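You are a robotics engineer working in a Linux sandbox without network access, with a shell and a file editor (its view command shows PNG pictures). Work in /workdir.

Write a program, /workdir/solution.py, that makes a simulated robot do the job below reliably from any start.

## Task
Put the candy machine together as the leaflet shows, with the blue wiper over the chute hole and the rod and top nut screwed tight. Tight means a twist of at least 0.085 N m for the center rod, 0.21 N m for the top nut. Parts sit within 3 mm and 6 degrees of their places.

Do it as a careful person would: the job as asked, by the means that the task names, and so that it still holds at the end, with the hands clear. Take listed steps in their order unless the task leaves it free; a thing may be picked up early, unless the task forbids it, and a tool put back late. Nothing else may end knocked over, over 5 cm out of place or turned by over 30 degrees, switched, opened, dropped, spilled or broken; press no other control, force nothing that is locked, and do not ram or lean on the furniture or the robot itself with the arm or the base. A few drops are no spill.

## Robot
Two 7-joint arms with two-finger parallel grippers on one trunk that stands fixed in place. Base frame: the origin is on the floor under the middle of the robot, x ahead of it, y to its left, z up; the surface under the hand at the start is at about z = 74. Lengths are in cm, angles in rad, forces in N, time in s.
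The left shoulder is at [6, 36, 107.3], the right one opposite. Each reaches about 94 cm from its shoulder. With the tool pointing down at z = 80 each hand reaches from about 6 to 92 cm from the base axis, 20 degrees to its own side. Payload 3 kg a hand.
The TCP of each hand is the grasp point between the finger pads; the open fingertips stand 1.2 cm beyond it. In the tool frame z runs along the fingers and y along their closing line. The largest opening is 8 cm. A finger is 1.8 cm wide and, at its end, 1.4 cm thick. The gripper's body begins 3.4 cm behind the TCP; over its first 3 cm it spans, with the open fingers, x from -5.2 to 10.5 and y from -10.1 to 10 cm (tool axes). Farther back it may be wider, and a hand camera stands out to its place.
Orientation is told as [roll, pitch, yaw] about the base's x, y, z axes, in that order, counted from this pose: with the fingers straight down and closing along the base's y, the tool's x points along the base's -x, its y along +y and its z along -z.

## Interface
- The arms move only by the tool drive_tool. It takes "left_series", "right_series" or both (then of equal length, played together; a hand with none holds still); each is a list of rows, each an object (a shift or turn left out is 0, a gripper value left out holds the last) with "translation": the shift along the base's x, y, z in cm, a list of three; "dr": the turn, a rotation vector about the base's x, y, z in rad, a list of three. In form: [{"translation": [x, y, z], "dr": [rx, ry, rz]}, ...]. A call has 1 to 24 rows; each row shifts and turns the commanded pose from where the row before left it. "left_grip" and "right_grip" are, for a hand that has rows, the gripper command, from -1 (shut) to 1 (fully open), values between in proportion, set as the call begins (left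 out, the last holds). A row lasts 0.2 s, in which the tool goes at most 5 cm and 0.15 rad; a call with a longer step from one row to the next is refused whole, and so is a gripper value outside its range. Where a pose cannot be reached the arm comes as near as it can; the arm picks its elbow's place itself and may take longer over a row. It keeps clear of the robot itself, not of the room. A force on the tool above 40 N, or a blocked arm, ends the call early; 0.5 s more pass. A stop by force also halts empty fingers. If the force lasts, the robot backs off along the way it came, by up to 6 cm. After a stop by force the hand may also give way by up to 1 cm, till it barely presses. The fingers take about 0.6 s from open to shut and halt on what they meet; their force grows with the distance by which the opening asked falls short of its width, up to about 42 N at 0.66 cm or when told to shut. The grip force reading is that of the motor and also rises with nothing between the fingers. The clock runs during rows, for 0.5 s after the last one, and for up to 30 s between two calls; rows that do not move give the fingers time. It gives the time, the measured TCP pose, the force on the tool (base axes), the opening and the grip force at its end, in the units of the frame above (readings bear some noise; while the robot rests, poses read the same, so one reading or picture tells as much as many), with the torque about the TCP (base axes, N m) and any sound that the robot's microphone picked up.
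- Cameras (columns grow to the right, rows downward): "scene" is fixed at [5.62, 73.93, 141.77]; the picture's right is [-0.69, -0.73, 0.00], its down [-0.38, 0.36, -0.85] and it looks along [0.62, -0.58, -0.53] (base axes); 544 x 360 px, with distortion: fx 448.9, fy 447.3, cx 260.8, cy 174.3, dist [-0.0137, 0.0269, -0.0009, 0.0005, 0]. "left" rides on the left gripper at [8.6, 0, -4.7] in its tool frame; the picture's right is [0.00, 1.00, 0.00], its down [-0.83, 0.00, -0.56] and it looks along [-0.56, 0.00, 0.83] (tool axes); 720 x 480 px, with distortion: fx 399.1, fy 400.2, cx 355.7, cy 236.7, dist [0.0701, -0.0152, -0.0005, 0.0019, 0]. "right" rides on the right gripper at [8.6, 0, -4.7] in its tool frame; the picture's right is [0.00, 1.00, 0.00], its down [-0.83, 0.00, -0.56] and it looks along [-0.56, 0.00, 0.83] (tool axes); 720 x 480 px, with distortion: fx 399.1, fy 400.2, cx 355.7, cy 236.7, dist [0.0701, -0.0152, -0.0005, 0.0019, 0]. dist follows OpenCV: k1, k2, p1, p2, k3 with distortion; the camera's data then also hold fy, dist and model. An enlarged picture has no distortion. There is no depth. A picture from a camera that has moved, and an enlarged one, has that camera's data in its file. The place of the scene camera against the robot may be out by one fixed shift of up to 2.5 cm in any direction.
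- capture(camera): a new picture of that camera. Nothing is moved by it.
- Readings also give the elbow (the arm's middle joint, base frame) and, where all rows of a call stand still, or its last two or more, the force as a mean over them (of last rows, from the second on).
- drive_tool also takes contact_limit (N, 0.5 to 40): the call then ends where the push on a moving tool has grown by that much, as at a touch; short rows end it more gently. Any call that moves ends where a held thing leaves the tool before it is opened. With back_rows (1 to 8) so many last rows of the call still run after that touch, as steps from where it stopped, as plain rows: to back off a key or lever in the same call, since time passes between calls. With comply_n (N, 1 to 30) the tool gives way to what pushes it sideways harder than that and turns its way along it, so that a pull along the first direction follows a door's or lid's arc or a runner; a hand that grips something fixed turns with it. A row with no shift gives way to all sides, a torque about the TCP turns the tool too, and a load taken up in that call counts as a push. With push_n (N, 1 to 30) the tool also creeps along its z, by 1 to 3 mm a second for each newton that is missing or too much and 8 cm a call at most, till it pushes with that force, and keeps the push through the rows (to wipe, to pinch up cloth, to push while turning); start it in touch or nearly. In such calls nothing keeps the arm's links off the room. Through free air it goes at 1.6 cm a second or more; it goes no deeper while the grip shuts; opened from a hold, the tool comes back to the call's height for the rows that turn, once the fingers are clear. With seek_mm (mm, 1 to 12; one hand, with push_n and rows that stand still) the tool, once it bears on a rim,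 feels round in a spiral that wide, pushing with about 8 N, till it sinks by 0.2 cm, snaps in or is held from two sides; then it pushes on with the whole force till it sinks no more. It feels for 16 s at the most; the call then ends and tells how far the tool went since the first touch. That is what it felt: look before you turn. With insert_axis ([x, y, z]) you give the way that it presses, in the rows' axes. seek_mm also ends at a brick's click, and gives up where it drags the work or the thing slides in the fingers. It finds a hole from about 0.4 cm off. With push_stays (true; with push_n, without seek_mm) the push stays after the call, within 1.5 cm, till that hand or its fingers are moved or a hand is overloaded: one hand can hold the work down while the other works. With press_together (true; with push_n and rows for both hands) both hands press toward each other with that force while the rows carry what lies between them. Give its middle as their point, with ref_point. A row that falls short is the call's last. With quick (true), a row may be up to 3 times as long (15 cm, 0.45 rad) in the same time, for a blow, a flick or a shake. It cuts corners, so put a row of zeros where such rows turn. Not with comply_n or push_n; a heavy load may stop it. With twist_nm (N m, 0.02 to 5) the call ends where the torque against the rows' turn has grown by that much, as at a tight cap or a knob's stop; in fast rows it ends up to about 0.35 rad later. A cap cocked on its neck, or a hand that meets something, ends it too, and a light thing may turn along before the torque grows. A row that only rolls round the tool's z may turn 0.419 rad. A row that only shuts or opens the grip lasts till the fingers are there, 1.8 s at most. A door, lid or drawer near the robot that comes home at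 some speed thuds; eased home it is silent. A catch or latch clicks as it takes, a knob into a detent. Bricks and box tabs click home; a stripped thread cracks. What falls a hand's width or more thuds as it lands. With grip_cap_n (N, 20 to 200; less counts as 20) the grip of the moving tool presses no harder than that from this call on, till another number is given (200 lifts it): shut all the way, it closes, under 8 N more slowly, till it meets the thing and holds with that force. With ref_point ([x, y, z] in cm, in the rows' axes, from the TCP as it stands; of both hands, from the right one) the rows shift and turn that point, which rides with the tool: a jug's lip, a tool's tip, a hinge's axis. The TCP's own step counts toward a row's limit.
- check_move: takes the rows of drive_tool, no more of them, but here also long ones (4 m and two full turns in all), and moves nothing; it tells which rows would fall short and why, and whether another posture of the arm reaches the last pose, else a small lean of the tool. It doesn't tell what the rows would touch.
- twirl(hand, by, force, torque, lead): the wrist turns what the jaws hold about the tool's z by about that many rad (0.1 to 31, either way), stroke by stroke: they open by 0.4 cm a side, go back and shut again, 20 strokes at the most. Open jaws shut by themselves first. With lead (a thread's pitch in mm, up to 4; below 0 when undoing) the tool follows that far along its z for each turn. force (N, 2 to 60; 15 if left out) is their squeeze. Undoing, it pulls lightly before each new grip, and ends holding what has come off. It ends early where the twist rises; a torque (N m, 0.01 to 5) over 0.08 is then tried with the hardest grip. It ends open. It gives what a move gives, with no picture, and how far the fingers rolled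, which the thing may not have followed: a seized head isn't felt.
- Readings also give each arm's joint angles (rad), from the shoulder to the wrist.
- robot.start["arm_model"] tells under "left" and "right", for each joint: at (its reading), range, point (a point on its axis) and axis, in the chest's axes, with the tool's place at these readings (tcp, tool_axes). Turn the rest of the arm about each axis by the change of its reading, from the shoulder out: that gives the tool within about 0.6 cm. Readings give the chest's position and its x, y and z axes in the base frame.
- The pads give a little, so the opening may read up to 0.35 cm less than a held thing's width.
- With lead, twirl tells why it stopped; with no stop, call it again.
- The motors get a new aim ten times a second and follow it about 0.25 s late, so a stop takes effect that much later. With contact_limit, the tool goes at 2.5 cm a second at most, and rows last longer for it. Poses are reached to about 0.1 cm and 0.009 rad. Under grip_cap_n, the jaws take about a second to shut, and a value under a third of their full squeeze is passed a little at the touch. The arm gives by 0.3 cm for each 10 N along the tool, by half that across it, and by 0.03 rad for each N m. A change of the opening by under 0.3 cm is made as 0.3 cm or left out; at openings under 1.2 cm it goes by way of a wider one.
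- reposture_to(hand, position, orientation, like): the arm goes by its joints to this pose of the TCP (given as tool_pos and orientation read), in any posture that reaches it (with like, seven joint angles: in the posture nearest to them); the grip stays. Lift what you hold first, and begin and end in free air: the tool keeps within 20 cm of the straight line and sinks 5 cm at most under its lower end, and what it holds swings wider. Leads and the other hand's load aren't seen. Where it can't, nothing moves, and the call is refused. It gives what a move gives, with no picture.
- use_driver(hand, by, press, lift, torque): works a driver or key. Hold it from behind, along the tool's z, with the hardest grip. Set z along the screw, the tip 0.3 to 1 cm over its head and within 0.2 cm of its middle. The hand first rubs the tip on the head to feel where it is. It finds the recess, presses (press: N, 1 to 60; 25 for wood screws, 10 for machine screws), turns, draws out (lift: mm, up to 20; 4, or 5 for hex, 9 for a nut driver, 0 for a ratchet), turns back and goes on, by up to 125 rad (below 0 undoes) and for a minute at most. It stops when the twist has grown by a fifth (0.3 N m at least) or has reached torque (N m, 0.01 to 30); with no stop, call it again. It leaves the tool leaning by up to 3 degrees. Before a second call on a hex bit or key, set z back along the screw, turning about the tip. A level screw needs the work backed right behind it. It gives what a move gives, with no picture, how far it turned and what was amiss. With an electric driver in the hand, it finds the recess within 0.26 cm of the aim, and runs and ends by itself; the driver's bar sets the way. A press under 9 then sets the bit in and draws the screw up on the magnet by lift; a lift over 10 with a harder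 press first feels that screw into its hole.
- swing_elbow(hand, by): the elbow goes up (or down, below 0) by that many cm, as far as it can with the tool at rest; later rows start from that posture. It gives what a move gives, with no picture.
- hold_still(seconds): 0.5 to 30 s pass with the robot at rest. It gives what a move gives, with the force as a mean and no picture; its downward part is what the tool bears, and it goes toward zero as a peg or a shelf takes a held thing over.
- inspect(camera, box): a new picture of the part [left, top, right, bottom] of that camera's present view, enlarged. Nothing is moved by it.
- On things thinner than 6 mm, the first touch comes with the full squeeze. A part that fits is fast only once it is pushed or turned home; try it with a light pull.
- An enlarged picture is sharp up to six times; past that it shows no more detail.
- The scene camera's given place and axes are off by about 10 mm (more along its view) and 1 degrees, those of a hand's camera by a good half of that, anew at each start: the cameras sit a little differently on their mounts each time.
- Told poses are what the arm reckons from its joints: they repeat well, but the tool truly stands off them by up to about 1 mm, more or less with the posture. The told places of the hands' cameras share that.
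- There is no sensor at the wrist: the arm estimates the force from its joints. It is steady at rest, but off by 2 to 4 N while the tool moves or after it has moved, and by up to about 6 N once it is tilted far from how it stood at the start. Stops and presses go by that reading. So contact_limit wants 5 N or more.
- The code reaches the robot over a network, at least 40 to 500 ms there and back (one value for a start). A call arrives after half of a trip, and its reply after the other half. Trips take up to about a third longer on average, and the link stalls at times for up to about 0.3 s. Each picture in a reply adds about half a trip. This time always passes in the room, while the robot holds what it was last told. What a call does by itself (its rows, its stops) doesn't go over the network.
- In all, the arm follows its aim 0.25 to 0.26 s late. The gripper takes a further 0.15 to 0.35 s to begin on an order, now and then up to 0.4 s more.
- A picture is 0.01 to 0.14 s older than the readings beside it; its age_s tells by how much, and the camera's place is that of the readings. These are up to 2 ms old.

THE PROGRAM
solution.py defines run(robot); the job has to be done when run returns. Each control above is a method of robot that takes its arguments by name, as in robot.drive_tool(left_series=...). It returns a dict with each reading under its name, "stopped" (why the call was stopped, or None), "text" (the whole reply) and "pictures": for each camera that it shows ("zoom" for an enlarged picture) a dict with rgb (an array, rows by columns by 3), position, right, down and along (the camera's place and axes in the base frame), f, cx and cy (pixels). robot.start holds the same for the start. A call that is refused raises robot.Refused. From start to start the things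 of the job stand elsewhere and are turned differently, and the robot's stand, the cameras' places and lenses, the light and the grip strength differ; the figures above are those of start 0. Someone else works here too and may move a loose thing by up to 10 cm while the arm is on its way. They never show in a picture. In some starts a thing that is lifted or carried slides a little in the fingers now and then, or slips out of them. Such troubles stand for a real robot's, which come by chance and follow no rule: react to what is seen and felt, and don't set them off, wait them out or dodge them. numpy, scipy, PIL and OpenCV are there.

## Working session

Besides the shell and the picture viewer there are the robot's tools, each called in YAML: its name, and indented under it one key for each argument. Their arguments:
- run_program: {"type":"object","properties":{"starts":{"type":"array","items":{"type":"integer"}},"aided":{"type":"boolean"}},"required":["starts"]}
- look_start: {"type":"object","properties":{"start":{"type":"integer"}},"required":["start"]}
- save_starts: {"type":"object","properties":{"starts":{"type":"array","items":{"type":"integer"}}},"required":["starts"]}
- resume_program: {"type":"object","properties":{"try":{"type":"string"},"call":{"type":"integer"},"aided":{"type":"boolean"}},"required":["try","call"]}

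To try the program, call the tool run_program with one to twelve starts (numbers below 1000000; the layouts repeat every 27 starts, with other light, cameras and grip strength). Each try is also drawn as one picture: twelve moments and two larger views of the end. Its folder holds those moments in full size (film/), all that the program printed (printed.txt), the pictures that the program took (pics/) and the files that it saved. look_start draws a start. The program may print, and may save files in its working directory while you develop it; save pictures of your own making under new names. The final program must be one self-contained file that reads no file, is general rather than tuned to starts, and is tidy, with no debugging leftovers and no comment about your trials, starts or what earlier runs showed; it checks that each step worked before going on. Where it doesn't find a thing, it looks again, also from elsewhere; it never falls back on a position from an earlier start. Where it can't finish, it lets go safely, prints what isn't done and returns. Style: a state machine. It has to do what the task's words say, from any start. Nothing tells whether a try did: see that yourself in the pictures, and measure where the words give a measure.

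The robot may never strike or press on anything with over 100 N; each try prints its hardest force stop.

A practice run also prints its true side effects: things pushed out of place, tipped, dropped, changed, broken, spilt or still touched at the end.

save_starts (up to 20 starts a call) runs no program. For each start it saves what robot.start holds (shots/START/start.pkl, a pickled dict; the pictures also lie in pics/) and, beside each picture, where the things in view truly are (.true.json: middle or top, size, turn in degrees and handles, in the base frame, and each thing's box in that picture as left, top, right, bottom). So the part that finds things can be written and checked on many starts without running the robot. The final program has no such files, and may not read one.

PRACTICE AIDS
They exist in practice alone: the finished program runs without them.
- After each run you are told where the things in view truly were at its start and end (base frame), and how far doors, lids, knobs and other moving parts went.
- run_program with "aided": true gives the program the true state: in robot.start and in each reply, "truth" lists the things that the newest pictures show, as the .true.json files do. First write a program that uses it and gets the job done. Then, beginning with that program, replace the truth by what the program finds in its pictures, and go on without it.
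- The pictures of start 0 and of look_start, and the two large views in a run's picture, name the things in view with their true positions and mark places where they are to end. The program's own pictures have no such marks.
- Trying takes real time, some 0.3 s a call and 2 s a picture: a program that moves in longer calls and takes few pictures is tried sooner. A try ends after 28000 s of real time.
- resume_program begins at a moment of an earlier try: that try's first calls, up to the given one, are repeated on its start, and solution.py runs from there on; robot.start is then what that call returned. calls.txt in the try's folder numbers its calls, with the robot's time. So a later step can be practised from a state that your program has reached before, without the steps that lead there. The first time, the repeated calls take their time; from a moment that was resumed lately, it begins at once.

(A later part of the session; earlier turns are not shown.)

```bash
cd /workdir; cat src/a_geometry* src/d_hand*
```

```text
"""Assembles the candy machine of the leaflet with a two-armed robot.

Every part is found by fitting a model of its edges to hand camera pictures. The
same fit tells how a part sits in the fingers and whether it ended in its place.
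Lengths are in cm and angles in rad; a pose is a 4 x 4 matrix.
"""
import copy
import itertools
from collections import Counter, namedtuple
from dataclasses import dataclass, replace
from enum import Enum, auto
from functools import cached_property, reduce

import cv2
import numpy as np
from scipy.spatial.transform import Rotation

UP = np.array([0.0, 0.0, 1.0])
OVERTURN = np.diag([1.0, -1.0, -1.0, 1.0])
rad = np.radians
norm = np.linalg.norm
inverse = np.linalg.inv


# ---------------------------------------------------------------- geometry

def unit(v):
    return v / np.maximum(norm(v, axis=-1, keepdims=True), 1e-9)


def dot(a, b):
    return (a * b).sum(-1)


def turn(vector):
    return Rotation.from_rotvec(vector).as_matrix()


def turn_of(matrix):
    return Rotation.from_matrix(matrix[..., :3, :3]).as_rotvec()


def turn_onto(a, b):
    """The shortest rotation that takes direction a to direction b."""
    axis = np.cross(a, b)
    return turn(unit(axis) * np.arctan2(norm(axis), np.dot(a, b)))


def pose(position=(0, 0, 0), rotation=np.eye(3)):
    T = np.eye(4)
    T[:3, :3], T[:3, 3] = rotation, position
    return T


def spin(angle):
    return pose(rotation=turn(UP * angle))


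def lift(height):
    return pose(UP * height)


def apply(T, points):
    return np.asarray(points, float) @ T[:3, :3].T + T[:3, 3]


def shifted(poses, by):
    poses = np.array(poses)
    poses[..., :3, 3] += by
    return poses


def heading(angle):
    return np.array([np.cos(angle), np.sin(angle), 0.0])


def bearing(v):
    return np.arctan2(v[1], v[0])


def wrap(angle, period=2 * np.pi):
    return (angle + period / 2) % period - period / 2


def angle_between(a, b):
    return np.arctan2(norm(np.cross(a, b)), np.dot(a, b))


def lean_of(T):
    """The angle of a pose's z axis from straight up."""
    return angle_between(T[:3, 2], UP)


def levelled(T, height=0.0):
    """The pose set upright about the point at a height on its axis."""
    return pose(apply(T, height * UP) - height * UP) @ spin(bearing(T[:3, 0]))


def polygon(radius, corners, phase=0.0, centre=(0, 0)):
    a = phase + np.arange(corners) * 2 * np.pi / corners
    return np.c_[np.cos(a), np.sin(a)] * radius + centre


def box(x0, x1, y0, y1):
    return np.array([[x0, y0], [x1, y0], [x1, y1], [x0, y1]], float)


# ---------------------------------------------------------------- shapes

class Region:
    """A filled polygon that answers quickly whether points lie in it."""
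    CELL = 0.02

    def __init__(self, outline):
        outline = np.asarray(outline, float)
        self.corner = outline.min(0) - 3 * self.CELL
        cells = (outline - self.corner) / self.CELL
        self.grid = np.zeros(cells.max(0).astype(int)[::-1] + 4, np.uint8)
        cv2.fillPoly(self.grid, [np.round(cells).astype(np.int32)], 1)

    def holds(self, a, b):
        rows, columns = self.grid.shape
        i = np.clip((b - self.corner[1]) / self.CELL + 0.5, 0, rows - 1).astype(int)
        j = np.clip((a - self.corner[0]) / self.CELL + 0.5, 0, columns - 1).astype(int)
        return self.grid[i, j] > 0


class Shape:
    """A solid round its z axis, with prisms added or cut, and the edges that it shows."""

    def __init__(self, radius, height, profile=None, spacing=0.2, keyed=False):
        self.radius, self.height, self.spacing, self.keyed = radius, height, spacing, keyed
        self.middle = UP * height / 2
        self.clarity = 1.0
        self.lathe = None if profile is None else Region(profile)
        self.prisms, self.blocks = [], []
        self.points, self.tangents = np.zeros((0, 3)), np.zeros((0, 3))
        self.flanks = np.zeros((0, 4))
        self.bulges = []

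    def prism(self, outline, z0, z1, solid=True):
        self.prisms.append((Region(outline), z0, z1, solid))
        self.blocks.append([(x, y, z) for x, y in outline for z in (z0, z1)])

    def _edge(self, points, tangents):
        self.points = np.r_[self.points, points]
        self.tangents = np.r_[self.tangents, tangents]

    def _steps(self, length):
        count = max(1, int(round(length / self.spacing)))
        return (np.arange(count)[:, None] + 0.5) / count

    def line(self, a, b):
        a, b = np.array(a, float), np.array(b, float)
        points = a + self._steps(norm(b - a)) * (b - a)
        self._edge(points, np.tile(unit(b - a), (len(points), 1)))

    def outline(self, corners, z):
        for a, b in zip(corners, np.roll(corners, -1, 0)):
            self.line([*a, z], [*b, z])

    def uprights(self, corners, z0, z1):
        for a in corners:
            self.line([*a, z0], [*a, z1])

    def rim(self, r, z, centre=(0, 0), span=(-np.pi, np.pi)):
        a = span[0] + self._steps(r * (span[1] - span[0]))[:, 0] * (span[1] - span[0])
        c, s = np.cos(a), np.sin(a)
        self._edge(np.c_[centre[0] + r * c, centre[1] + r * s, z + 0 * a], np.c_[-s, c, 0 * a])

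    def flank(self, *profile):
        """A round wall, whose outline in a picture depends on the viewpoint."""
        for a, b in itertools.pairwise(np.array(profile, float)):
            points = a + self._steps(norm(b - a)) * (b - a)
            self.flanks = np.r_[self.flanks, np.c_[points, np.tile(unit(b - a), (len(points), 1))]]

    def bulge(self, radius, half_height, centre, z0, z1):
        """An ellipsoid's wall between the heights z0 and z1."""
        self.bulges.append((np.array([radius, radius, half_height]), UP * centre, z0, z1))

    def edges(self, eye):
        """Points and directions of all edges and outlines as seen from eye."""
        r, z, dr, dz = self.flanks.T
        cosine = (dz * r - dr * (z - eye[2])) / (dz * np.hypot(*eye[:2]) + 1e-9)
        points, tangents = [self.points], [self.tangents]
        seen = abs(cosine) < 0.98
        for side in (1, -1):
            a = bearing(eye) + side * np.arccos(cosine[seen])
            c, s = np.cos(a), np.sin(a)
            points.append(np.c_[r[seen] * c, r[seen] * s, z[seen]])
            tangents.append(np.c_[dr[seen] * c, dr[seen] * s, dz[seen]])
        for axes, centre, z0, z1 in self.bulges:
            to_eye = (eye - centre) / axes
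            share = 1 / max(to_eye @ to_eye, 1.01)
            a = 2 * np.pi * self._steps(2 * np.pi * axes[0])
            u, v = turn_onto(UP, unit(to_eye)).T[:2]
            ring = centre + axes * (share * to_eye + np.sqrt(1 - share) * (np.cos(a) * u + np.sin(a) * v))
            kept = (ring[:, 2] > z0) & (ring[:, 2] < z1)
            points.append(ring[kept])
            tangents.append(unit(axes * (np.cos(a) * v - np.sin(a) * u))[kept])
        points, tangents = np.concatenate(points), np.concatenate(tangents)
        return points, tangents, np.arange(len(points)) >= len(self.points)

    def holds(self, points):
        x, y, z = np.moveaxis(points, -1, 0)
        inside = self.lathe.holds(np.hypot(x, y), z) if self.lathe else np.zeros(z.shape, bool)
        for region, z0, z1, solid in self.prisms:
            inside[(z > z0) & (z < z1) & region.holds(x, y)] = solid
        return inside

    def hides(self, points, eye, start=0.0):
        """Whether the solid lies between the points and the eye (all in its own frame)."""
        rays = unit(eye - points)
        bound = np.hypot(self.radius, self.height / 2)
        closest = ((self.middle - points) * rays).sum(1)
        near = np.maximum(closest - bound, start)
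        far = np.maximum(np.minimum(closest + bound, norm(eye - points, axis=1)), near)
        depth = near[:, None] + (far - near)[:, None] * np.linspace(0, 1, 90)
        return self.holds(points[:, None] + depth[..., None] * rays[:, None]).any(1)


# ---------------------------------------------------------------- the hands

DOWN = np.diag([-1.0, 1.0, -1.0])
CAMERA_SLANT = rad(34.25)
NOMINAL_MOUNT = pose([8.56, 0, -4.69], turn([0, -CAMERA_SLANT, 0]) @ turn(UP * np.pi / 2))
PICTURE = np.array([720, 480])
WIDEST = 8.0
UPPER_ARM, FOREARM, FOREARM_KINK = 32.65, 39.27, rad(12.1)
WRIST_BACK, WRIST_ASIDE, WRIST_RANGE = 20.7, 8.8, rad(162)
ELBOW_ROOM = 3.5
HOME_REACH = 53.0


def tool_pose(position, yaw=0.0, pitch=0.0):
    """The fingers point down; pitch leans the wrist away from the camera's side."""
    return pose(position, turn(UP * yaw) @ turn([0, pitch, 0]) @ DOWN)


def lean_and_yaw(T):
    """A tool's orientation as a turn about the upright, then a lean about a level axis."""
    lean = turn_onto(-UP, T[:3, 2])
    return turn_of(lean), bearing(-(lean.T @ T[:3, 0]))


def find_pads(first, second):
    """About where the pads are, from what is darker in either of two views, each given with its opening."""
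    shifts = np.random.default_rng(0).normal(size=(6000, 1, 3)) * [0.7, 0.7, 1.1] @ NOMINAL_MOUNT[:3, :3].T
    face = np.array([(0.88, y, z) for y in (0.15, 0.5, 0.85) for z in np.arange(-0.4, 1, 0.15)])
    beside = np.r_[face[:10] + [0, 0.95, 0], [(0.72, y, z) for y in (0.1, 0.3, 0.5, 0.7, 0.9) for z in (1.25, 1.45)]]
    for jitter in (0.2, 0.1, 0.05, 0.0):
        scores = 0.0
        for (width, view), (_, other), side in ((*pair, side) for pair in ((first, second), (second, first)) for side in (-1, 1)):
            darker = np.clip((other.blurred(1)[0] - view.blurred(1)[0]).mean(-1) / 0.4, 0, 1)
            for points, sign in ((face, 1), (beside, -1)):
                pixels = view.project((points + [0, width / 2, 0]) * [1, side, 1] + shifts).astype(np.float32)
                scores += sign * cv2.remap(darker - 0.5 * (sign > 0) * view.filled, pixels, None, cv2.INTER_LINEAR).sum(1)
        best = shifts[np.argsort(-scores)[:30]]
        shifts = np.repeat(best, 60, 0) + jitter * np.random.default_rng(0).normal(size=(1800, 1, 3))
    return pose(best[0, 0])


class Trouble(Exception):
    """A step did not work out."""


class NoWay(Trouble):
    """No way leads to a place; nothing has been disturbed."""


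class Hand:
    """One arm with its gripper and its camera. load is the part it holds, at pose hold in the tool frame."""

    def __init__(self, robot, side):
        self.robot, self.side = robot, side
        start = robot.start
        self.chest, self.model = start['chest position'], start['arm_model'][side]
        self.shoulder = np.add(self.chest, self.model['point'][0])
        self.outward = 1 if side == 'left' else -1
        self.middle_yaw = -self.outward * rad(45)
        self.mount = NOMINAL_MOUNT
        self.load = self.hold = self.clasped = None
        self.lens = {key: start['pictures'][side][key] for key in ('f', 'cx', 'cy')}
        self.note(start)
        self.pose = self.measured

    def note(self, reply):
        side = self.side
        rotation = Rotation.from_euler('xyz', reply[side + '_orientation']).as_matrix()
        self.measured = pose(reply[side + '_tool_pos'], rotation @ DOWN)
        self.width = reply[side + '_width']
        self.force = np.array(reply[side + '_force'])
        self.torque = np.array(reply[side + '_wrist_torque'])
        self.joints = np.array(reply[side + '_joint angles'])
        self.elbow = np.array(reply[side + '_elbow'])
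        self.reply = reply
        return reply

    def take(self, part, place):
        self.load, self.hold, self.clasped = part, inverse(self.measured) @ place, self.width
        part.pose, part.placed = None, False

    def release(self):
        part, self.load = self.load, None
        part.pose = self.held_pose()
        return part

    def held_pose(self):
        return self.measured @ self.hold

    def tool_for(self, place):
        return place @ inverse(self.hold)

    def points(self):
        """Points of the hand and its load in the tool frame."""
        return np.concatenate([HAND_BODY, finger_points(self.width)] + ([apply(self.hold, self.load.points())] if self.load else []))

    def own_move(self, control, **options):
        """Runs a control that chooses the tool's way by itself."""
        reply = self.note(getattr(self.robot, control)(hand=self.side, **options))
        self.pose = self.measured
        return reply

    def rows(self, path):
        """The rows for a path, in the steps that the robot resolves, and the pose at which they end."""
        rows, at = [], self.pose
        for T in path:
            shift, vector = np.round((T - at)[:3, 3], 2), np.round(turn_of(T @ inverse(at)), 4)
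            rows.append({'translation': shift.tolist(), 'dr': vector.tolist()})
            at = pose(at[:3, 3] + shift, turn(vector) @ at[:3, :3])
        return rows, at

    def drive(self, path, **options):
        """Goes through the poses, a row each. Tells why it was stopped, if it was."""
        for first in range(0, len(path), 24):
            rows, end = self.rows(path[first:first + 24])
            reply = self.note(self.robot.drive_tool(**{self.side + '_series': rows}, **options))
            short = norm((self.measured - end)[:3, 3]) > 0.7 or norm(turn_of(self.measured @ inverse(end))) > 0.05
            stopped = reply['stopped'] or short and 'it fell short'
            self.pose = self.measured if stopped else end
            if self.load and self.width < self.clasped - 0.5:
                raise Trouble(f'the {self.release().name} slipped out of the fingers')
            if stopped:
                return stopped
        return None

    def posture(self, poses):
        """With the elbow up: reach to spare, the wrist's bend, and its turn from the middle of its range."""
        z = poses[..., :3, 2]
        flange = poses[..., :3, 3] - WRIST_BACK * z - self.shoulder
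        forearm = unit(flange)
        for _ in range(3):
            ahead = forearm + 0.35 * unit(flange)
            outward = unit(ahead - dot(ahead, z)[..., None] * z)
            wrist = flange - WRIST_ASIDE * outward
            reach = norm(wrist, axis=-1)
            cosine = (FOREARM ** 2 + reach ** 2 - UPPER_ARM ** 2) / (2 * FOREARM * reach)
            dip = np.arccos(np.clip(cosine, -1, 1)) - np.arcsin(wrist[..., 2] / reach) + FOREARM_KINK
            forearm = np.cos(dip)[..., None] * unit(wrist * [1, 1, 0]) - np.sin(dip)[..., None] * UP
        bend = np.arctan2(dot(forearm, outward), dot(forearm, z))
        yaw = np.arctan2(dot(outward, -poses[..., :3, 1]), dot(outward, -poses[..., :3, 0]))
        return UPPER_ARM + FOREARM - reach, bend, wrap(yaw - self.middle_yaw)

    def ease(self, poses):
        """How far inside the arm's limits the poses lie, in about cm."""
        spare, bend, yaw = self.posture(poses)
        return np.min([spare, 1.6 + 4 * bend, 12 * (WRIST_RANGE - abs(yaw))], 0)

    def way(self, start, end, step=4.0, turn_step=0.13):
        """Poses on a straight line, turning the way round that the wrist allows."""
        (lean0, yaw0), (lean1, yaw1) = lean_and_yaw(start), lean_and_yaw(end)
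        swing = wrap(bearing(end[:3, 3] - self.shoulder) - bearing(start[:3, 3] - self.shoulder))
        yaw = self.posture(end)[2] - self.posture(start)[2] + swing
        yaw += wrap(yaw1 - yaw0 - yaw)
        shift = end[:3, 3] - start[:3, 3]
        count = int(np.ceil(max(norm(shift) / step, np.hypot(abs(yaw), 1.3 * norm(lean1 - lean0)) / turn_step, 0.5)))
        return [pose(start[:3, 3] + share * shift,
                     turn(lean0 + share * (lean1 - lean0)) @ turn(UP * (yaw0 + share * yaw)) @ DOWN)
                for share in np.arange(1, count + 1) / count]

    def move(self, target, step=4.0, **options):
        return self.drive(self.way(self.pose, target, step), **options)

    def shift(self, by, step=4.0, **options):
        return self.move(pose(by) @ self.pose, step, **options)

    def glide(self, target, point, **options):
        """Goes to a target in ever shorter legs, making up for how far friction holds a point of the tool aside."""
        approach = unit(target[:3, 3] - self.pose[:3, 3])
        distance = norm(target[:3, 3] - self.pose[:3, 3])
        offset = np.zeros(3)
        for left, step in ((1.5, 0.5), (0.8, 0.25), (0.35, 0.15), (0.0, 0.12)):
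            if left < distance:
                aim = shifted(target, -left * approach)
                stopped = self.move(shifted(aim, offset), step, **options)
                if stopped:
                    return stopped
                offset += 0.8 * (apply(aim, point) - apply(self.measured, point)) * [1, 1, 0]
        return None

    def back_off(self, distance, **options):
        return self.move(self.pose @ lift(-distance), 1.0, **options)

    def feel_in(self):
        """Presses lightly down and feels round for the way in."""
        self.drive([self.pose] * 2, push_n=8, seek_mm=3, insert_axis=[0, 0, -1])
        self.pose = self.measured

    def set_width(self, width, **options):
        command = float(np.clip(2 * width / WIDEST - 1, -1, 1))
        self.drive([self.pose], **{self.side + '_grip': command}, **options)

    def rest(self, seconds=0.5):
        self.note(self.robot.hold_still(seconds=seconds))

    def picture(self, box=None):
        if box is None:
            return self.robot.capture(camera=self.side)['pictures'][self.side]
        return self.robot.inspect(camera=self.side, box=[int(edge) for edge in box])['pictures']['zoom']

    def box_round(self, point, size):
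        """The part of the picture that shows about size cm round a point of the tool frame."""
        x, y, z = apply(inverse(self.mount), point)
        f = self.lens['f'] / max(z, 1.0)
        half = np.clip(f * size / 2, 40, 240) * PICTURE / PICTURE[1]
        centre = np.clip([self.lens['cx'] + f * x, self.lens['cy'] + f * y], half, PICTURE - half)
        return np.r_[centre - half, centre + half]

    def look(self, point=None, size=None, screens=()):
        """A view of everything, or an enlarged one of about size cm round a point."""
        self.rest()
        box = None if point is None else self.box_round(apply(inverse(self.measured), point), size)
        return View(self.picture(box), self.measured @ self.mount, [(fingers_shape(self.width), self.measured), *screens])

    def can_follow(self, corners):
        """Asks the robot whether the tool can go through these poses."""
        path = [T for a, b in itertools.pairwise([self.pose, *corners]) for T in self.way(a, b, 20, 0.5)]
        return 'fall short' not in self.robot.check_move(**{self.side + '_series': self.rows(path[:24])[0]})['text']

    def follow(self, corners):
        """Goes by way of the corners, and halts to put the elbow up wherever that is about to stick out."""
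        path, least = [], 0
        for a, b in itertools.pairwise([self.pose, *corners]):
            if not np.allclose(a, b):
                path += self.way(a, b) + [b]
        while path:
            count = max(least, [*self.elbow_sticks_out(path), True].index(True))
            stopped = self.drive(path[:count])
            path, least = path[count:], 2
            if stopped:
                return stopped
            if path:
                self.raise_elbow()
        return None

    def links(self, joints):
        """The places and axes of the arm's joints, and the TCP, at these angles."""
        T, places, axes = pose(self.chest), [], []
        for place, axis, angle in zip(np.array(self.model['point']), unit(np.array(self.model['axis'])), joints - self.model['at']):
            places.append(apply(T, place))
            axes.append(T[:3, :3] @ axis)
            T = T @ pose(place, turn(axis * angle)) @ pose(-place)
        return np.array(places), np.array(axes), apply(T, self.model['tcp'])

    def elbow_sticks_out(self, path):
        """For each pose of a path, whether the elbow will stand out sideways, where the room is not known.

        The arm follows its tool with the least motion of its joints, so the elbow drifts.
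        """
        joints = self.joints
        places, axes, tcp = self.links(joints)
        for a, b in itertools.pairwise([self.pose, *path]):
            jacobian = np.c_[np.cross(axes, tcp - places), 100 * axes].T
            joints = joints + np.linalg.pinv(jacobian, 0.01) @ np.r_[(b - a)[:3, 3], 100 * turn_of(b @ inverse(a))]
            places, axes, tcp = self.links(joints)
            elbow, wrist = self.outward * (places[3:5] - self.shoulder)[:, 1]
            yield bool(elbow > max(ELBOW_ROOM, wrist / 2 + 1))

    def raise_elbow(self):
        self.own_move('swing_elbow', by=20)

    def elbow_swing(self):
        """The angle by which the elbow is off its highest place."""
        axis = unit(apply(self.measured, -WRIST_BACK * UP) - self.shoulder)
        return abs(np.arcsin(unit(np.cross(axis, self.elbow - self.shoulder)) @ UP))

    def finger_views(self, width, boxes):
        """Views in the tool frame with the fingers at an opening, each with the opening as measured."""
        self.set_width(width)
        self.rest()
        return [(self.width, View(self.picture(box), NOMINAL_MOUNT)) for box in boxes]

    def calibrate(self):
        """Finds how the camera sits on the hand from the finger pads in its pictures; tells how well they fit."""
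        rough = find_pads(*self.finger_views(WIDEST, [None]), *self.finger_views(1.2, [None]))
        self.mount, seen = inverse(rough) @ NOMINAL_MOUNT, []
        for width, middles, size in ((1.2, [0], 3.4), (4, [0], 4.8), (WIDEST, [-4.4, 4.4], 3.4)):
            seen += self.finger_views(width, [self.box_round([0.5, y, 0], size) for y in middles])
        fit = refine([pads_shape(width) for width, _ in seen], rough, [view for _, view in seen],
                     (0.25, 0.15, 0.1, 0.06, 0.04, 0.02, 0.02), (2, 2, 2, 0.02, 0.02, 0.02))
        self.mount = inverse(fit.pose) @ NOMINAL_MOUNT
        return fit.support
```

```bash
cd /workdir; cat src/e_room* src/f_plan*
```

```text
# ---------------------------------------------------------------- the parts and the room that things take up

class Solid:
    """A box, or with two half sizes a cylinder or a ring, that tells how far points are from it."""
    ring = 0.0

    def __init__(self, T, half, corners, rounding=0.0, ring=0.0):
        self.into, self.half, self.rounding, self.ring = inverse(T), np.array(half) - rounding, rounding, ring
        self.corners = apply(T, corners)

    def distance(self, points):
        local = abs(apply(self.into, points))
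        if len(self.half) == 2:
            local = np.stack([abs(np.hypot(local[..., 0], local[..., 1]) - self.ring), local[..., 2]], -1)
        beyond = local - self.half
        return norm(np.maximum(beyond, 0), axis=-1) + np.minimum(beyond.max(-1), 0) - self.rounding


def drum(T, radius, z0, z1, rounding=0.0):
    half = (z1 - z0) / 2
    corners = [hoop(radius - rounding * (1 - np.cos(a)), side * (half - rounding * (1 - np.sin(a))), 0.5)
               for side in (-1, 1) for a in (0, 0.5, 1)]
    return Solid(T @ lift(z0 + half), (radius, half), np.concatenate(corners), rounding)


def tube(T, inner, outer, z0, z1):
    half = (z1 - z0) / 2
    return Solid(T @ lift(z0 + half), ((outer - inner) / 2, half), np.r_[hoop(outer, -half), hoop(outer, half)],
                 ring=(outer + inner) / 2)


def block(T, x0, x1, y0, y1, z0, z1):
    low, high = np.array([x0, y0, z0]), np.array([x1, y1, z1])
    half = (high - low) / 2
    return Solid(T @ pose(low + half), half, half * list(itertools.product((-1, 1), repeat=3)))


def grid(x0, x1, y0, y1, z0, z1, spacing=1.4):
    """Points on the faces of a box."""
    axes = [np.linspace(a, b, int(np.ceil(abs(b - a) / spacing)) + 1) for a, b in ((x0, x1), (y0, y1), (z0, z1))]
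    points = np.array(list(itertools.product(*axes)))
    return points[(np.isclose(points, [x0, y0, z0]) | np.isclose(points, [x1, y1, z1])).any(1)]


def hoop(radius, z, spacing=1.5):
    corners = polygon(radius, max(6, int(2 * np.pi * radius / spacing)))
    return np.c_[corners, np.full(len(corners), z)]


HAND_BODY = np.concatenate([
    grid(-2, 2, -9.8, 9.8, -3.4, -3.4), grid(-2.7, 2.7, -10.3, 10.3, -6.5, -6.5, 1.8),
    grid(-3.2, 3.2, -10.3, 10.3, -10.5, -10.5, 3.3), grid(-5.2, -3, -1.7, 1.7, -8, -4.1, 2.0),
    [(x, y, z) for x, z in ((9.6, -4.6), (10.9, -6.4), (8.7, -8), (7.3, -6), (5, -7.5)) for y in (-1.3, 1.3)],
    grid(-3.2, 3.2, -9, -9, -15, -11, 3.3),
    hoop(4.5, -11, 2.5), hoop(4.6, -16, 3), hoop(5.5, -21, 3), hoop(5.5, -27, 3)])


def finger_points(width):
    one = np.concatenate([grid(-0.87, 0.87, 0, 1.4, 1.22, 1.22, 0.9), grid(-1, 1, 1.5, 1.5, -0.5, -0.5),
                          grid(-1.05, 1.05, 2.6, 2.6, -2.4, -2.4)]) + [0, width / 2, 0]
    return np.r_[one, one * [1, -1, 1]]


def body_solids(tool):
    return [block(tool, -2.2, 2.2, -10, 10, -7, -3.4), block(tool, -3.2, 3.2, -10.3, 10.3, -15, -6),
            block(tool, -5.2, 10.9, -1.7, 1.7, -8, -4.1), drum(tool, 5.5, -28, -10)]


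def finger_solids(tool, width):
    return [block(tool, -1, 1, *sorted(side * np.array([width / 2, width / 2 + thickness])), z0, z1)
            for side in (-1, 1) for thickness, z0, z1 in ((1.5, -1.2, 1.22), (2.6, -3.4, -1.2))]


def distance_to(solids, points):
    """How far sets of points stay from all of the solids."""
    return np.min([solid.distance(points).min(-1) for solid in solids], 0)


Patch = namedtuple('Patch', 'colour radius height marks')
Grip = namedtuple('Grip', 'width z force below aside play', defaults=[False, (0.0, 0.0, 0.0), 1.8])
Thread = namedtuple('Thread', 'length twist squeeze')
THREAD_PITCH = 0.1
RECOGNISED = 0.58


@dataclass(eq=False)
class Part:
    """What is known of a part beforehand, and where it was last seen.

    patch: the spot of colour that it shows, with the points of its own at which
    that may be centred. drums: the room that it takes up.
    seat: its place in the machine's frame. turns: how many like positions it has
    in a full turn, 0 if it is round. stops: the heights at which it is held still
    and looked at on its way down. gate: the height at which its close fit begins.
    thread: how far it is screwed down, the twist (N m) that counts as tight, and a
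    squeeze at which the pads slip a little above that. under: the grip for when it
    has fallen over. lying: the patch that it shows then, if that is another.
    A grip tells the width between the pads, the TCP's height on the part, the squeeze,
    how far beside the part's axis it is, and the play between the open fingers.
    """
    name: str
    shape: Shape
    patch: Patch
    drums: list
    grip: Grip
    seat: np.ndarray
    turns: int
    stops: tuple
    gate: float
    thread: Thread = None
    under: Grip = None
    lying: Patch = None
    pose: np.ndarray = None
    placed: bool = False
    tight: bool = False

    def done(self):
        return self.placed and (self.tight or not self.thread)

    def note(self, fit):
        """Takes a fit for the part's pose if it is good enough, and tells whether it was."""
        if fit.support > RECOGNISED:
            self.pose = fit.pose
        return fit.support > RECOGNISED

    def on_post(self):
        return self.seat[0, 3] == 0

    def grips(self):
        """The grips to try as the part lies: the one that faces up first, and those with little play last."""
        grips = [self.under, self.grip] if lean_of(self.pose) > rad(70) else [self.grip, self.under]
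        grips = grips if abs(self.pose[2, 2]) < 0.8 else grips[:1]
        return grips + [grip._replace(play=0.8) for grip in grips]

    def mark(self):
        return apply(self.pose, self.patch.marks[0])

    def solids(self):
        return [drum(self.pose, *size) for size in self.drums]

    def points(self):
        return np.concatenate([hoop(radius, z) for radius, z0, z1, *_ in self.drums
                               for z in np.linspace(max(z0, 0), z1, int((z1 - z0) / 3) + 2)])

    def middle(self):
        return apply(self.pose, self.shape.middle)

    def lowest(self):
        return apply(self.pose, self.points())[:, 2].min()

    def size(self):
        return max(2 * self.shape.radius, self.shape.height)


def list_parts():
    """The parts in the leaflet's order."""
    steel = (-0.18, 0.44, -0.05)
    return [
        Part('gear', gear_shape(), Patch((-0.16, 0.44, -1.5), 2.3, 1.6, [0.9 * UP]), [(2.45, 0, 0.8), (1.3, 0, 2.8)],
             Grip(2.2, 3.1, 40), lift(7.0), 6, (17.0,), SQUARE_Z, under=Grip(4.9, -0.35, 30, True)),
        Part('wheel', wheel_shape(), Patch((-0.18, 0.45, 0.3), 4.3, 1.8, [1.1 * UP]), [(4.4, 0, 1.1), (1.86, 0, 2.4)],
             Grip(3.34, 2.7, 40), lift(7.8), 6, (17.0,), 9.8, under=Grip(7.5, -0.2, 30, True, (3.2, 0, 0))),
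        Part('wiper', wiper_shape(), Patch((-0.82, 0.92, -0.47), 2.6, 1.1, [(2.2, 0, 0.4)]), [(4.4, 0, 0.25), (1.3, 0, 1.7)],
             Grip(2.6, 1.9, 40), lift(10.2), 1, (17.0,), SQUARE_Z, under=Grip(2.6, -0.1, 40, True)),
        Part('rod', rod_shape(), Patch(steel, 0.5, 10.0, [9.3 * UP]), [(0.7, 0, 8.6), (0.3, 0, 10.9)],
             Grip(1.4, 7.9, 40), lift(SQUARE_Z), 0, (16.0,), POST_Z, Thread(0.6, 0.085, 22), Grip(1.4, 2.4, 40, True),
             Patch(steel, 0.7, 1.2, np.outer([1, 3.2, 5.4, 7.6], UP))),
        Part('globe', globe_shape(), Patch((-0.12, 0.23, 0.0), 6.3, 5.7, [5 * UP]), [(6.6, -1.3, 10.1, 5.6), (2.7, 9, 11.15)],
             Grip(5.4, 11.3, 25), lift(LEDGE_Z), 0, (25.5, 12.5), RIM_Z, under=Grip(0.3, -0.3, 30, True, (0, 5.03, 0))),
        Part('lid', lid_shape(), Patch((0.84, 0.29, -1.0), 2.8, 2.0, [1.3 * UP]), [(2.9, 0, 1.6)],
             Grip(5.8, 1.8, 25), lift(20.1), 0, (26.5,), 22.8, under=Grip(5.8, 0.25, 25, True)),
        Part('nut', nut_shape(), Patch(steel, 1.3, 2.1, [1.4 * UP]), [(1.4, 0, 2.3)],
             Grip(2.8, 1.85, 40), lift(21.7), 0, (25.5,), 22.8, Thread(0.6, 0.21, 28), Grip(2.8, 0.35, 40, True)),
        Part('dish', dish_shape(), Patch(steel, 2.6, 2.4, [1.7 * UP]), [(2.7, 0, 2.0)],
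             Grip(5.4, 2.3, 20), pose([SEAT_X, 0, 0.95]), 0, (7.5,), 1.3, under=Grip(4.2, -0.5, 20, True))]


BOARD_Z = 0.9
AMPLE = 3.0
BATCH = 300


def carried(poses, points):
    return points @ np.swapaxes(poses[..., :3, :3], -1, -2) + poses[..., None, :3, 3]


class Room:
    """Where the machine, the leaflet and the parts are."""

    def __init__(self):
        self.machine = self.frame = None
        self.leaflet = []
        self.parts = list_parts()
        self.extras = []
        self.bounds = (-25.0, 20.0, -56.0, 56.0)

    @property
    def table(self):
        return self.machine[2, 3]

    def part(self, name):
        return next(part for part in self.parts if part.name == name)

    def put_machine(self, T):
        """Notes where the base stands; what sits in it goes along."""
        for part in self.parts:
            if part.placed:
                part.pose = T @ inverse(self.machine) @ part.pose
        self.machine = T

    def seat_error(self, part):
        """How far a part is from its seat: aside, above, and in angle."""
        off = inverse(self.machine @ part.seat) @ part.pose
        twist = abs(wrap(bearing(off[:3, 0]), 2 * np.pi / part.turns)) if part.turns else 0.0
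        x, y, above = apply(off, part.shape.middle) - part.shape.middle
        return np.hypot(x, y), above, max(lean_of(off), twist)

    def judge(self, part):
        """Notes whether a part is in its seat, or on its thread; the wheel's seat is turned as the gear is."""
        aside, above, angle = self.seat_error(part)
        part.placed = aside < 0.28 and angle < rad(5) and above < (part.thread.length + 0.4 if part.thread else 0.25)
        part.tight = part.tight and part.placed and above < 0.2
        if part.placed and part.name == 'gear':
            wheel = self.part('wheel')
            wheel.seat = pose(wheel.seat[:3, 3]) @ spin(bearing((inverse(self.machine) @ part.pose)[:3, 0]))

    def over_well(self, T):
        return norm((T - self.machine)[:2, 3]) < 5

    def let_fall(self, part):
        """Notes that a part which nothing holds has come down, onto the table or towards its seat."""
        ground = self.table + (part.seat[2, 3] if self.over_well(part.pose) else BOARD_Z)
        part.pose = shifted(part.pose, min(ground - part.lowest(), 0) * UP)

    def due(self, part):
        return all(other.done() for other in self.parts[:self.parts.index(part)])

    def before(self, part):
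        """The room as it will be when all that comes before a part is in its seat."""
        room = copy.copy(self)
        count = self.parts.index(part)
        room.parts = [replace(other, pose=self.machine @ other.seat) for other in self.parts[:count]] + self.parts[count:]
        return room

    def with_hand(self, hand):
        """The room with a hand and its load standing in it."""
        room = copy.copy(self)
        room.extras = [*self.extras, *body_solids(hand.pose), *finger_solids(hand.pose, hand.width)]
        if hand.load:
            room.extras += replace(hand.load, pose=hand.held_pose()).solids()
        return room

    def put_leaflet(self, T, half_width):
        leaning = T @ pose(rotation=turn([0, -LEAFLET_LEAN, 0]))
        self.leaflet = [block(leaning, -1.5, 0.1, -half_width, half_width, 0, 30.3),
                        block(T, -15.5, -7, -half_width, half_width, 0, 12), block(T, -7, -3, -half_width, half_width, 0, 5)]

    def put_table(self, T):
        """Notes the frame in which the table's bounds are told; till the leaflet is seen, all behind the base counts as it."""
        self.frame = levelled(T)
        self.put_leaflet(self.frame @ pose([-9, 0, 0]), 40)

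    def solids(self, without=None):
        T = self.machine
        solids = [drum(T, 6.2, 0, 1.0), drum(T, 5.8, 0, FLOOR_Z), tube(T, 4.6, 5.8, 0, RIM_Z), drum(T, 0.5, 0, POST_Z),
                  block(T, 0, 12.8, -3.4, 3.4, 0, 1.3), block(T, 0, 6.45, -1.7, 1.7, 0, 5.5),
                  block(T, -2.2, 2.2, 0, 7.6, 2.7, 5.4), *self.leaflet, *self.extras]
        for part in self.parts:
            if part is not without and part.pose is not None:
                solids += part.solids()
        return solids

    def walls(self):
        """Whatever lies behind the table and beside it counts as a wall."""
        back, front, left, right = self.bounds
        return [block(self.frame, *ground, 0, 100) for ground in (
            (back - 40, back, left, right), (back, front, left - 40, left), (back, front, right, right + 40))]

    def clearance(self, poses, points, without=None, floor=BOARD_Z):
        """For each pose, how far the points that ride with it stay from everything."""
        if poses[..., 0, 0].size > BATCH:
            flat = poses.reshape(-1, 4, 4)
            return np.concatenate([self.clearance(flat[first:first + BATCH], points, without, floor)
                                   for first in range(0, len(flat), BATCH)]).reshape(poses.shape[:-2])
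        world = carried(poses, points)
        least = np.minimum(world[..., 2].min(-1) - self.table - floor, AMPLE)
        centres, extent = world.mean(-2), norm(points - points.mean(0), axis=1).max()
        for solid in self.solids(without) + self.walls():
            near = solid.distance(centres) < extent + AMPLE
            least[near] = np.minimum(least[near], solid.distance(world[near]).min(-1))
        return least

    def screens(self, without=None):
        """What may hide a thing from a camera."""
        return [(MACHINE, self.machine)] + [(part.shape, part.pose) for part in self.parts
                                            if part is not without and part.pose is not None]


# ---------------------------------------------------------------- planning

YAWS = rad(np.arange(0, 360, 15))
PITCHES = rad([-50, -40, -35, -30, -20, -10, 0, 10, 20, 30, 40, 50, 57])
STANDOFF = 6.0
RELEASE = 1.2
PINCH = 0.75
CARRY_Z = 13.5
STROKE_STEP = 0.14

Option = namedtuple('Option', 'cost hand tool detail', defaults=[None])


def ranked(options):
    return sorted((option for option in options if np.isfinite(option.cost)), key=lambda option: option.cost)


def penalty(value, least, enough):
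    """Nothing from enough on, 1 at least, and endless below that."""
    return np.where(value < least, np.inf, (np.maximum(enough - value, 0) / (enough - least)) ** 2)


def backed_off(tools, distance=STANDOFF):
    return tools @ lift(-distance)


def arm_cost(hand, poses, leeway=0.0):
    """Grows near the arm's limits, and as the wrist straightens, which makes the elbow wander."""
    return penalty(hand.ease(poses), 0.8 - leeway, 3.5) + (np.maximum(0.6 - hand.posture(poses)[1], 0) / 0.2) ** 2


def lane_cost(hand, room, tools, heights=(), without=None, floor=BOARD_Z, leeway=0.0):
    """The cost of tool poses that are come to along the fingers, and are also raised by the heights."""
    lane = np.array([*(backed_off(tools, share * STANDOFF) for share in (0, 0.5, 1)),
                     *(shifted(tools, height * UP) for height in heights)])
    cost = arm_cost(hand, lane, leeway).max(0)
    fair = np.isfinite(cost)
    cost[fair] += 2 * penalty(room.clearance(lane[:, fair], HAND_BODY, without, floor).min(0), 0.4 - leeway, 1.8)
    return cost


def opening_for(grip):
    return min(grip.width + grip.play, WIDEST)


def finger_room(room, part, grip, tools):
    """How far the open fingers stay from the ground and from other things, and the hand's body from the part."""
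    ground = np.clip(part.lowest() - room.table, 0, BOARD_Z)
    fingers = room.clearance(tools, finger_points(opening_for(grip)), part, ground - 0.2)
    return np.minimum(fingers, distance_to(part.solids(), carried(tools, HAND_BODY)))


def edge_room(part, grip, tools):
    """How far fingers that reach in from below stay from those edges of a part which stand out beyond the grip."""
    edges = part.shape.points[norm(part.shape.points[:, :2], axis=1) > grip.width / 2 + 0.3]
    if not grip.below or not len(edges):
        return np.full(len(tools), AMPLE)
    return distance_to(finger_solids(np.eye(4), grip.width + 0.6), carried(inverse(tools) @ part.pose, edges[::2]))


def pick_cost(hand, room, part, grip, tools):
    cost = lane_cost(hand, room, tools, (1.5,), part) + 0.1 * abs(hand.posture(tools)[2])
    fair = np.isfinite(cost)
    cost[fair] += penalty(finger_room(room, part, grip, tools[fair]), 0.25, 0.5)
    return cost


def place_cost(hand, room, part, holds, leeway=0.0):
    """The cost of tool poses, given in the part's frame, with the part in its seat."""
    tools = room.machine @ part.seat @ holds
    rise = part.stops[0] - part.seat[2, 3] if part.on_post() else 1.0
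    slant = np.arccos(-(tools @ NOMINAL_MOUNT)[..., 2, 2])
    cost = lane_cost(hand, room, tools, (rise / 2, rise), part, 0.0, leeway) + (np.maximum(slant - rad(40), 0) / rad(30)) ** 2
    if not part.on_post():
        lane = np.array([backed_off(tools, distance) for distance in (0, 1.5, 3)])
        cost += 2 * penalty(room.clearance(lane, finger_points(part.grip.width + RELEASE), part, 0.0).min(0), 0.4 - leeway, 1.2)
    return cost


def seatings(part):
    """The turns about its axis at which a part may be seated, as indices into YAWS."""
    return np.arange(0, len(YAWS), len(YAWS) // (part.turns or len(YAWS)))


def misfit(part, yaws):
    """Endless where the fingers would not close on the flats of a six-sided hub."""
    return np.where((part.turns == 6) & (abs(wrap(yaws, np.pi / 3)) > 0.01), np.inf, 0.0)


def usual_holds(hand, room, part, higher=0.0):
    """Tool poses in a part's frame for each of YAWS and PITCHES, with their costs at the seat and in themselves."""
    holds = np.array([[tool_pose(UP * (part.grip.z + higher), yaw, pitch) for pitch in PITCHES] for yaw in YAWS])
    seated = place_cost(hand, room, part, holds)
    return (holds, np.min([np.roll(seated, -k, 0) for k in seatings(part)], 0),
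            (PITCHES / rad(30)) ** 2 + 3 * higher + misfit(part, YAWS)[:, None])


def plan_grasps(hands, room, part):
    """Grasps that suit both where the part lies and its seat, best first."""
    grasps = []
    for hand, higher in itertools.product(hands, (0.0, 0.3, 0.6)):
        if higher and (part.grip.z > 3 or any(grasp.cost < 3 * higher for grasp in grasps)):
            continue
        holds, seated, awkward = usual_holds(hand, room, part, higher)
        fair = np.isfinite(seated + awkward)
        tools = part.pose @ holds[fair]
        costs = (seated + awkward)[fair] + pick_cost(hand, room, part, part.grip, tools)
        grasps += [Option(cost, hand, tool) for cost, tool in zip(costs, tools)]
    return ranked(grasps)


def plan_any_grasps(hands, room, part, grip):
    """Grasps that only have to get a part out from where it lies, best first.

    A grasp is told by its yaw, pitch and roll and its shift from the usual place.
    The likeliest ones are varied a few times over, to find a way into a tight spot.
    """
    core = part.pose @ lift(grip.z) @ (OVERTURN if grip.below else np.eye(4)) @ lift(-PINCH)
    steepest = min(0.7 + lean_of(core), 1.7)
    sideways = 2.2 if part.lying and grip.below else 0.5
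    low, high = np.array([[-7, -steepest, -0.35, -sideways, -0.45, 0], [7, steepest, 0.35, sideways, 0.45, 0.6]])
    narrow = (opening_for(grip) - grip.width - 0.5) / 1.3
    low, high = (limit * [1, 1, max(narrow, 0.2), 1, narrow, 1] for limit in (low, high))
    chance, grasps = np.random.default_rng(0), []
    for hand in hands:
        ways = chance.uniform(low, high, (2400, 6))
        ways[:800, 2:] = 0
        for width in (0.3, 0.2, 0.1, 0.05):
            if part.turns == 6 and not grip.below:
                ways[:, 0] -= wrap(ways[:, 0], np.pi / 3)
            tools = core @ np.array([tool_pose(turn(UP * yaw) @ grip.aside, yaw, pitch) @ pose(rotation=turn([roll, 0, 0]))
                                     @ pose((x, y, -PINCH - higher)) for yaw, pitch, roll, x, y, higher in ways])
            awkward = ((ways[:, 1:] / [0.9, 0.2, 0.8 * sideways, 0.5, 0.4]) ** 2).sum(1) + (np.arccos(-tools[:, 2, 2]) / 0.6) ** 2
            _, pitch, roll, x, _, higher = abs(ways.T)
            bite = np.minimum(0.3 + 0.6 * abs(np.cos(pitch)) - higher - grip.width / 2 * roll, 0.8 - x * abs(np.cos(pitch)))
            lane = np.array([tools, backed_off(tools)])
            margin = np.min([hand.ease(lane).min(0) - 0.8, room.clearance(lane, HAND_BODY, part).min(0) - 0.4, 4 * bite,
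                             4 * (finger_room(room, part, grip, tools) - 0.25), 30 * (edge_room(part, grip, tools) - 0.17)], 0)
            best = np.argsort(0.03 * awkward - np.minimum(margin, 1))[:30]
            costs = awkward[best] + pick_cost(hand, room, part, grip, tools[best]) + penalty(bite[best], 0, 0.3)
            grasps += [Option(cost, hand, tools[i]) for cost, i in zip(costs, best) if margin[i] >= 0]
            ways = np.clip(np.repeat(ways[best], 20, 0) + width * chance.normal(size=(600, 6)) * np.minimum(high, 1), low, high)
    return ranked(grasps)


def plan_takeovers(giver, taker, room):
    """The taker's poses in the frame of the giver's load that keep the hands apart, best first."""
    part, held = giver.load, inverse(giver.hold)
    holds, seated, costs = usual_holds(taker, room, part)
    if not part.turns:
        holds = spin(wrap(bearing(held[:3, 1]), YAWS[1])) @ holds
    if room.due(part):
        costs = costs + np.minimum(seated, 12)
    lane = np.array([backed_off(holds, distance) for distance in (0, 1, 2.5, STANDOFF)])
    body = carried(lane, HAND_BODY)
    fingers = carried(lane, np.r_[finger_points(part.grip.width), finger_points(opening_for(part.grip))])
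    bodies_apart = np.min([distance_to(body_solids(held), body), distance_to(body_solids(held), fingers),
                           distance_to(finger_solids(held, giver.width), body)], (0, 1))
    fingers_apart = distance_to(finger_solids(held, giver.width) + finger_solids(held, giver.width + RELEASE), fingers).min(0)
    costs = costs + 2 * penalty(bodies_apart, 0.8, 2.5) + 2 * penalty(fingers_apart, 0.2, 0.6)
    return ranked(Option(cost, taker, hold) for cost, hold in zip(costs.ravel(), holds.reshape(-1, 4, 4)))


def plan_meetings(giver, taker, room):
    """Tool poses at which the giver offers its load in front of the trunk, best first; the detail is the taker's."""
    def cost_for(hand, tools):
        return lane_cost(hand, room, tools, floor=4.0) + 0.2 * abs(hand.posture(tools)[2]) + 3 * tools[:, 0, 2] ** 2

    towards = bearing(taker.shoulder - giver.shoulder)
    places = np.array([pose((giver.shoulder + taker.shoulder) / 2 + [ahead, 0, -3], turn_onto(UP, heading(towards + slew)))
                       @ spin(roll) for ahead in (50, 44) for slew in rad([0, -15, 15]) for roll in YAWS])
    offers = places @ inverse(giver.hold)
    offered, meetings = cost_for(giver, offers), []
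    for takeover in plan_takeovers(giver, taker, room)[:16]:
        takes = places @ takeover.tool
        costs = takeover.cost + offered + cost_for(taker, takes)
        meetings += [Option(cost, giver, offer, take) for cost, offer, take in zip(costs, offers, takes)]
    return ranked(meetings)


def plan_rests(hand, room, spots):
    """Tool poses that put the load on free spots, as nearly upright as can be, best first. Each spot comes with a cost."""
    part, later = hand.load, room.before(hand.load)
    closing, points = unit(inverse(hand.hold)[:3, 1] * [1, 1, 0]), part.points()
    for tip in sorted(YAWS, key=lambda tip: 6 * abs(np.sin(tip)) + abs(wrap(tip))):
        stances = np.array([spin(yaw) @ pose(rotation=turn(tip * closing)) @ pose(-part.shape.middle) for yaw in YAWS])
        stances = shifted(stances, (BOARD_Z - apply(stances[0], points)[:, 2].min()) * UP)
        rests = []
        for cost, spot in spots:
            places = shifted(stances, spot)
            tools = hand.tool_for(places)
            costs = cost + lane_cost(hand, later, tools, (3,)) + lane_cost(hand, room, tools, (3,))
            room_round = np.minimum(later.clearance(shifted(places, AMPLE * UP), points, floor=-AMPLE),
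                                    room.clearance(places, points, floor=-AMPLE))
            costs[room_round < AMPLE] = np.inf
            rests.append(Option(costs.min(), hand, tools[costs.argmin()]))
        if ranked(rests):
            return ranked(rests)
    return []


def plan_seatings(hand, room):
    """The turns at which a hand can seat its load, best first, as seats in the machine's frame."""
    part = hand.load
    turnings = np.array([spin(yaw) for yaw in YAWS[seatings(part)]])
    costs = place_cost(hand, room, part, turnings @ inverse(hand.hold), leeway=0.35)
    return ranked(Option(cost, hand, None, seat) for cost, seat in zip(costs, part.seat @ turnings))


def plan_strokes(hands, room, part):
    """Grasps from which a part on the post can be turned clockwise, best first; the detail is by how many steps."""
    strokes = []
    yaws = -np.arange(0, 4 * np.pi, STROKE_STEP)
    axis = pose(apply(part.pose, part.grip.z * UP))
    for hand, pitch in itertools.product(hands, rad([0, -8, -16, -24])):
        tools = axis @ np.array([tool_pose((0, 0, 0), yaw, pitch) for yaw in yaws])
        costs = lane_cost(hand, room, tools, without=part)
        for steps in (24, 18, 13, 9):
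            worst = np.lib.stride_tricks.sliding_window_view(costs, steps + 1).max(1)
            strokes.append(Option(worst.min() + (pitch / rad(12)) ** 2 + 48 / steps, hand, tools[worst.argmin()], steps))
    return ranked(strokes)


def plan_route(hand, room, target):
    """Corners of a way to the target that keeps clear of everything, or None."""
    start, points = hand.pose, hand.points()
    ends = np.array([start, target])
    lowest = carried(ends, points)[..., 2].min(1)
    far = norm((target - start)[:2, 3]) > 15
    raised = ends[:, 2, 3] + np.maximum(room.table + CARRY_Z - lowest, 0) * far
    end_clearance, end_ease = room.clearance(ends, points), hand.ease(ends)
    for rise, pull in sorted(itertools.product((0, 3, 6, 10, 14, 19, 25, 32), (0, 5, 11, 20)),
                             key=lambda way: way[0] + 1.5 * way[1]):
        heights = np.maximum(raised, raised.min() + rise)
        inward = (hand.shoulder - ends[:, :3, 3]) * [1, 1, 0]
        inward = unit(inward) * np.clip(norm(inward, axis=1, keepdims=True) - HOME_REACH, 0, pull)
        corners = [start, *shifted(ends, inward + (heights - ends[:, 2, 3])[:, None] * UP), target]
        path = np.array([T for a, b in itertools.pairwise(corners) for T in hand.way(a, b, 1.5, 0.15)])
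        gone = norm((path[:, None, :3, 3] - ends[:, :3, 3]) * [1, 1, 0.1], axis=-1)
        if (hand.ease(path) < min(0.8, end_ease.min() - 0.1)).any():
            continue
        wanted = np.minimum((end_clearance - 0.25 + 0.15 * gone).min(1), 2.0)
        if (room.clearance(path, points) >= wanted).all():
            return corners[1:]
    return None


def plan_views(hands, room, point, distance, slant, unlike=(), part=None):
    """Tool poses whose camera looks at a point, best first; for a part, with nothing in the way.

    slant is the wanted angle of the sight from straight down; unlike holds camera
    places that the new one should differ from.
    """
    slants = rad(np.arange(0, 71, 10))
    found = []
    for further, hand in itertools.product((0, 6, 14), hands):
        if further and any(view.cost < further / 4 for view in found):
            continue
        tools = np.array([[tool_pose((0, 0, 0), yaw, CAMERA_SLANT - s) for s in slants] for yaw in YAWS])
        cameras = tools @ hand.mount
        back = -cameras[..., :3, 2]
        tools = shifted(tools, point + (distance + further) * back - cameras[..., :3, 3])
        cost = 2 * arm_cost(hand, tools) + ((slants - slant) / rad(20)) ** 2 + further / 4
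        cost += 0.25 * abs(hand.posture(tools)[2] - hand.posture(hand.pose)[2])
        cost += 0.01 * norm(tools[..., :3, 3] - hand.pose[:3, 3], axis=-1)
        for eye in unlike:
            cost += 6 * penalty(norm(back - unit(eye - point), axis=-1), 0, 0.7)
        fair = np.isfinite(cost)
        tools, back, cost = tools[fair], back[fair], cost[fair]
        cost += penalty(room.clearance(tools, hand.points(), floor=CARRY_Z - 2), 1.8, 3.0)
        if part is not None:
            sight = point + back[:, None] * np.linspace(3, distance, 14)[:, None]
            cost += 12 * penalty(distance_to(room.solids(part), sight), -2.5, 2.5)
        found += [Option(c, hand, tool) for c, tool in zip(cost, tools)]
    return ranked(found)
```

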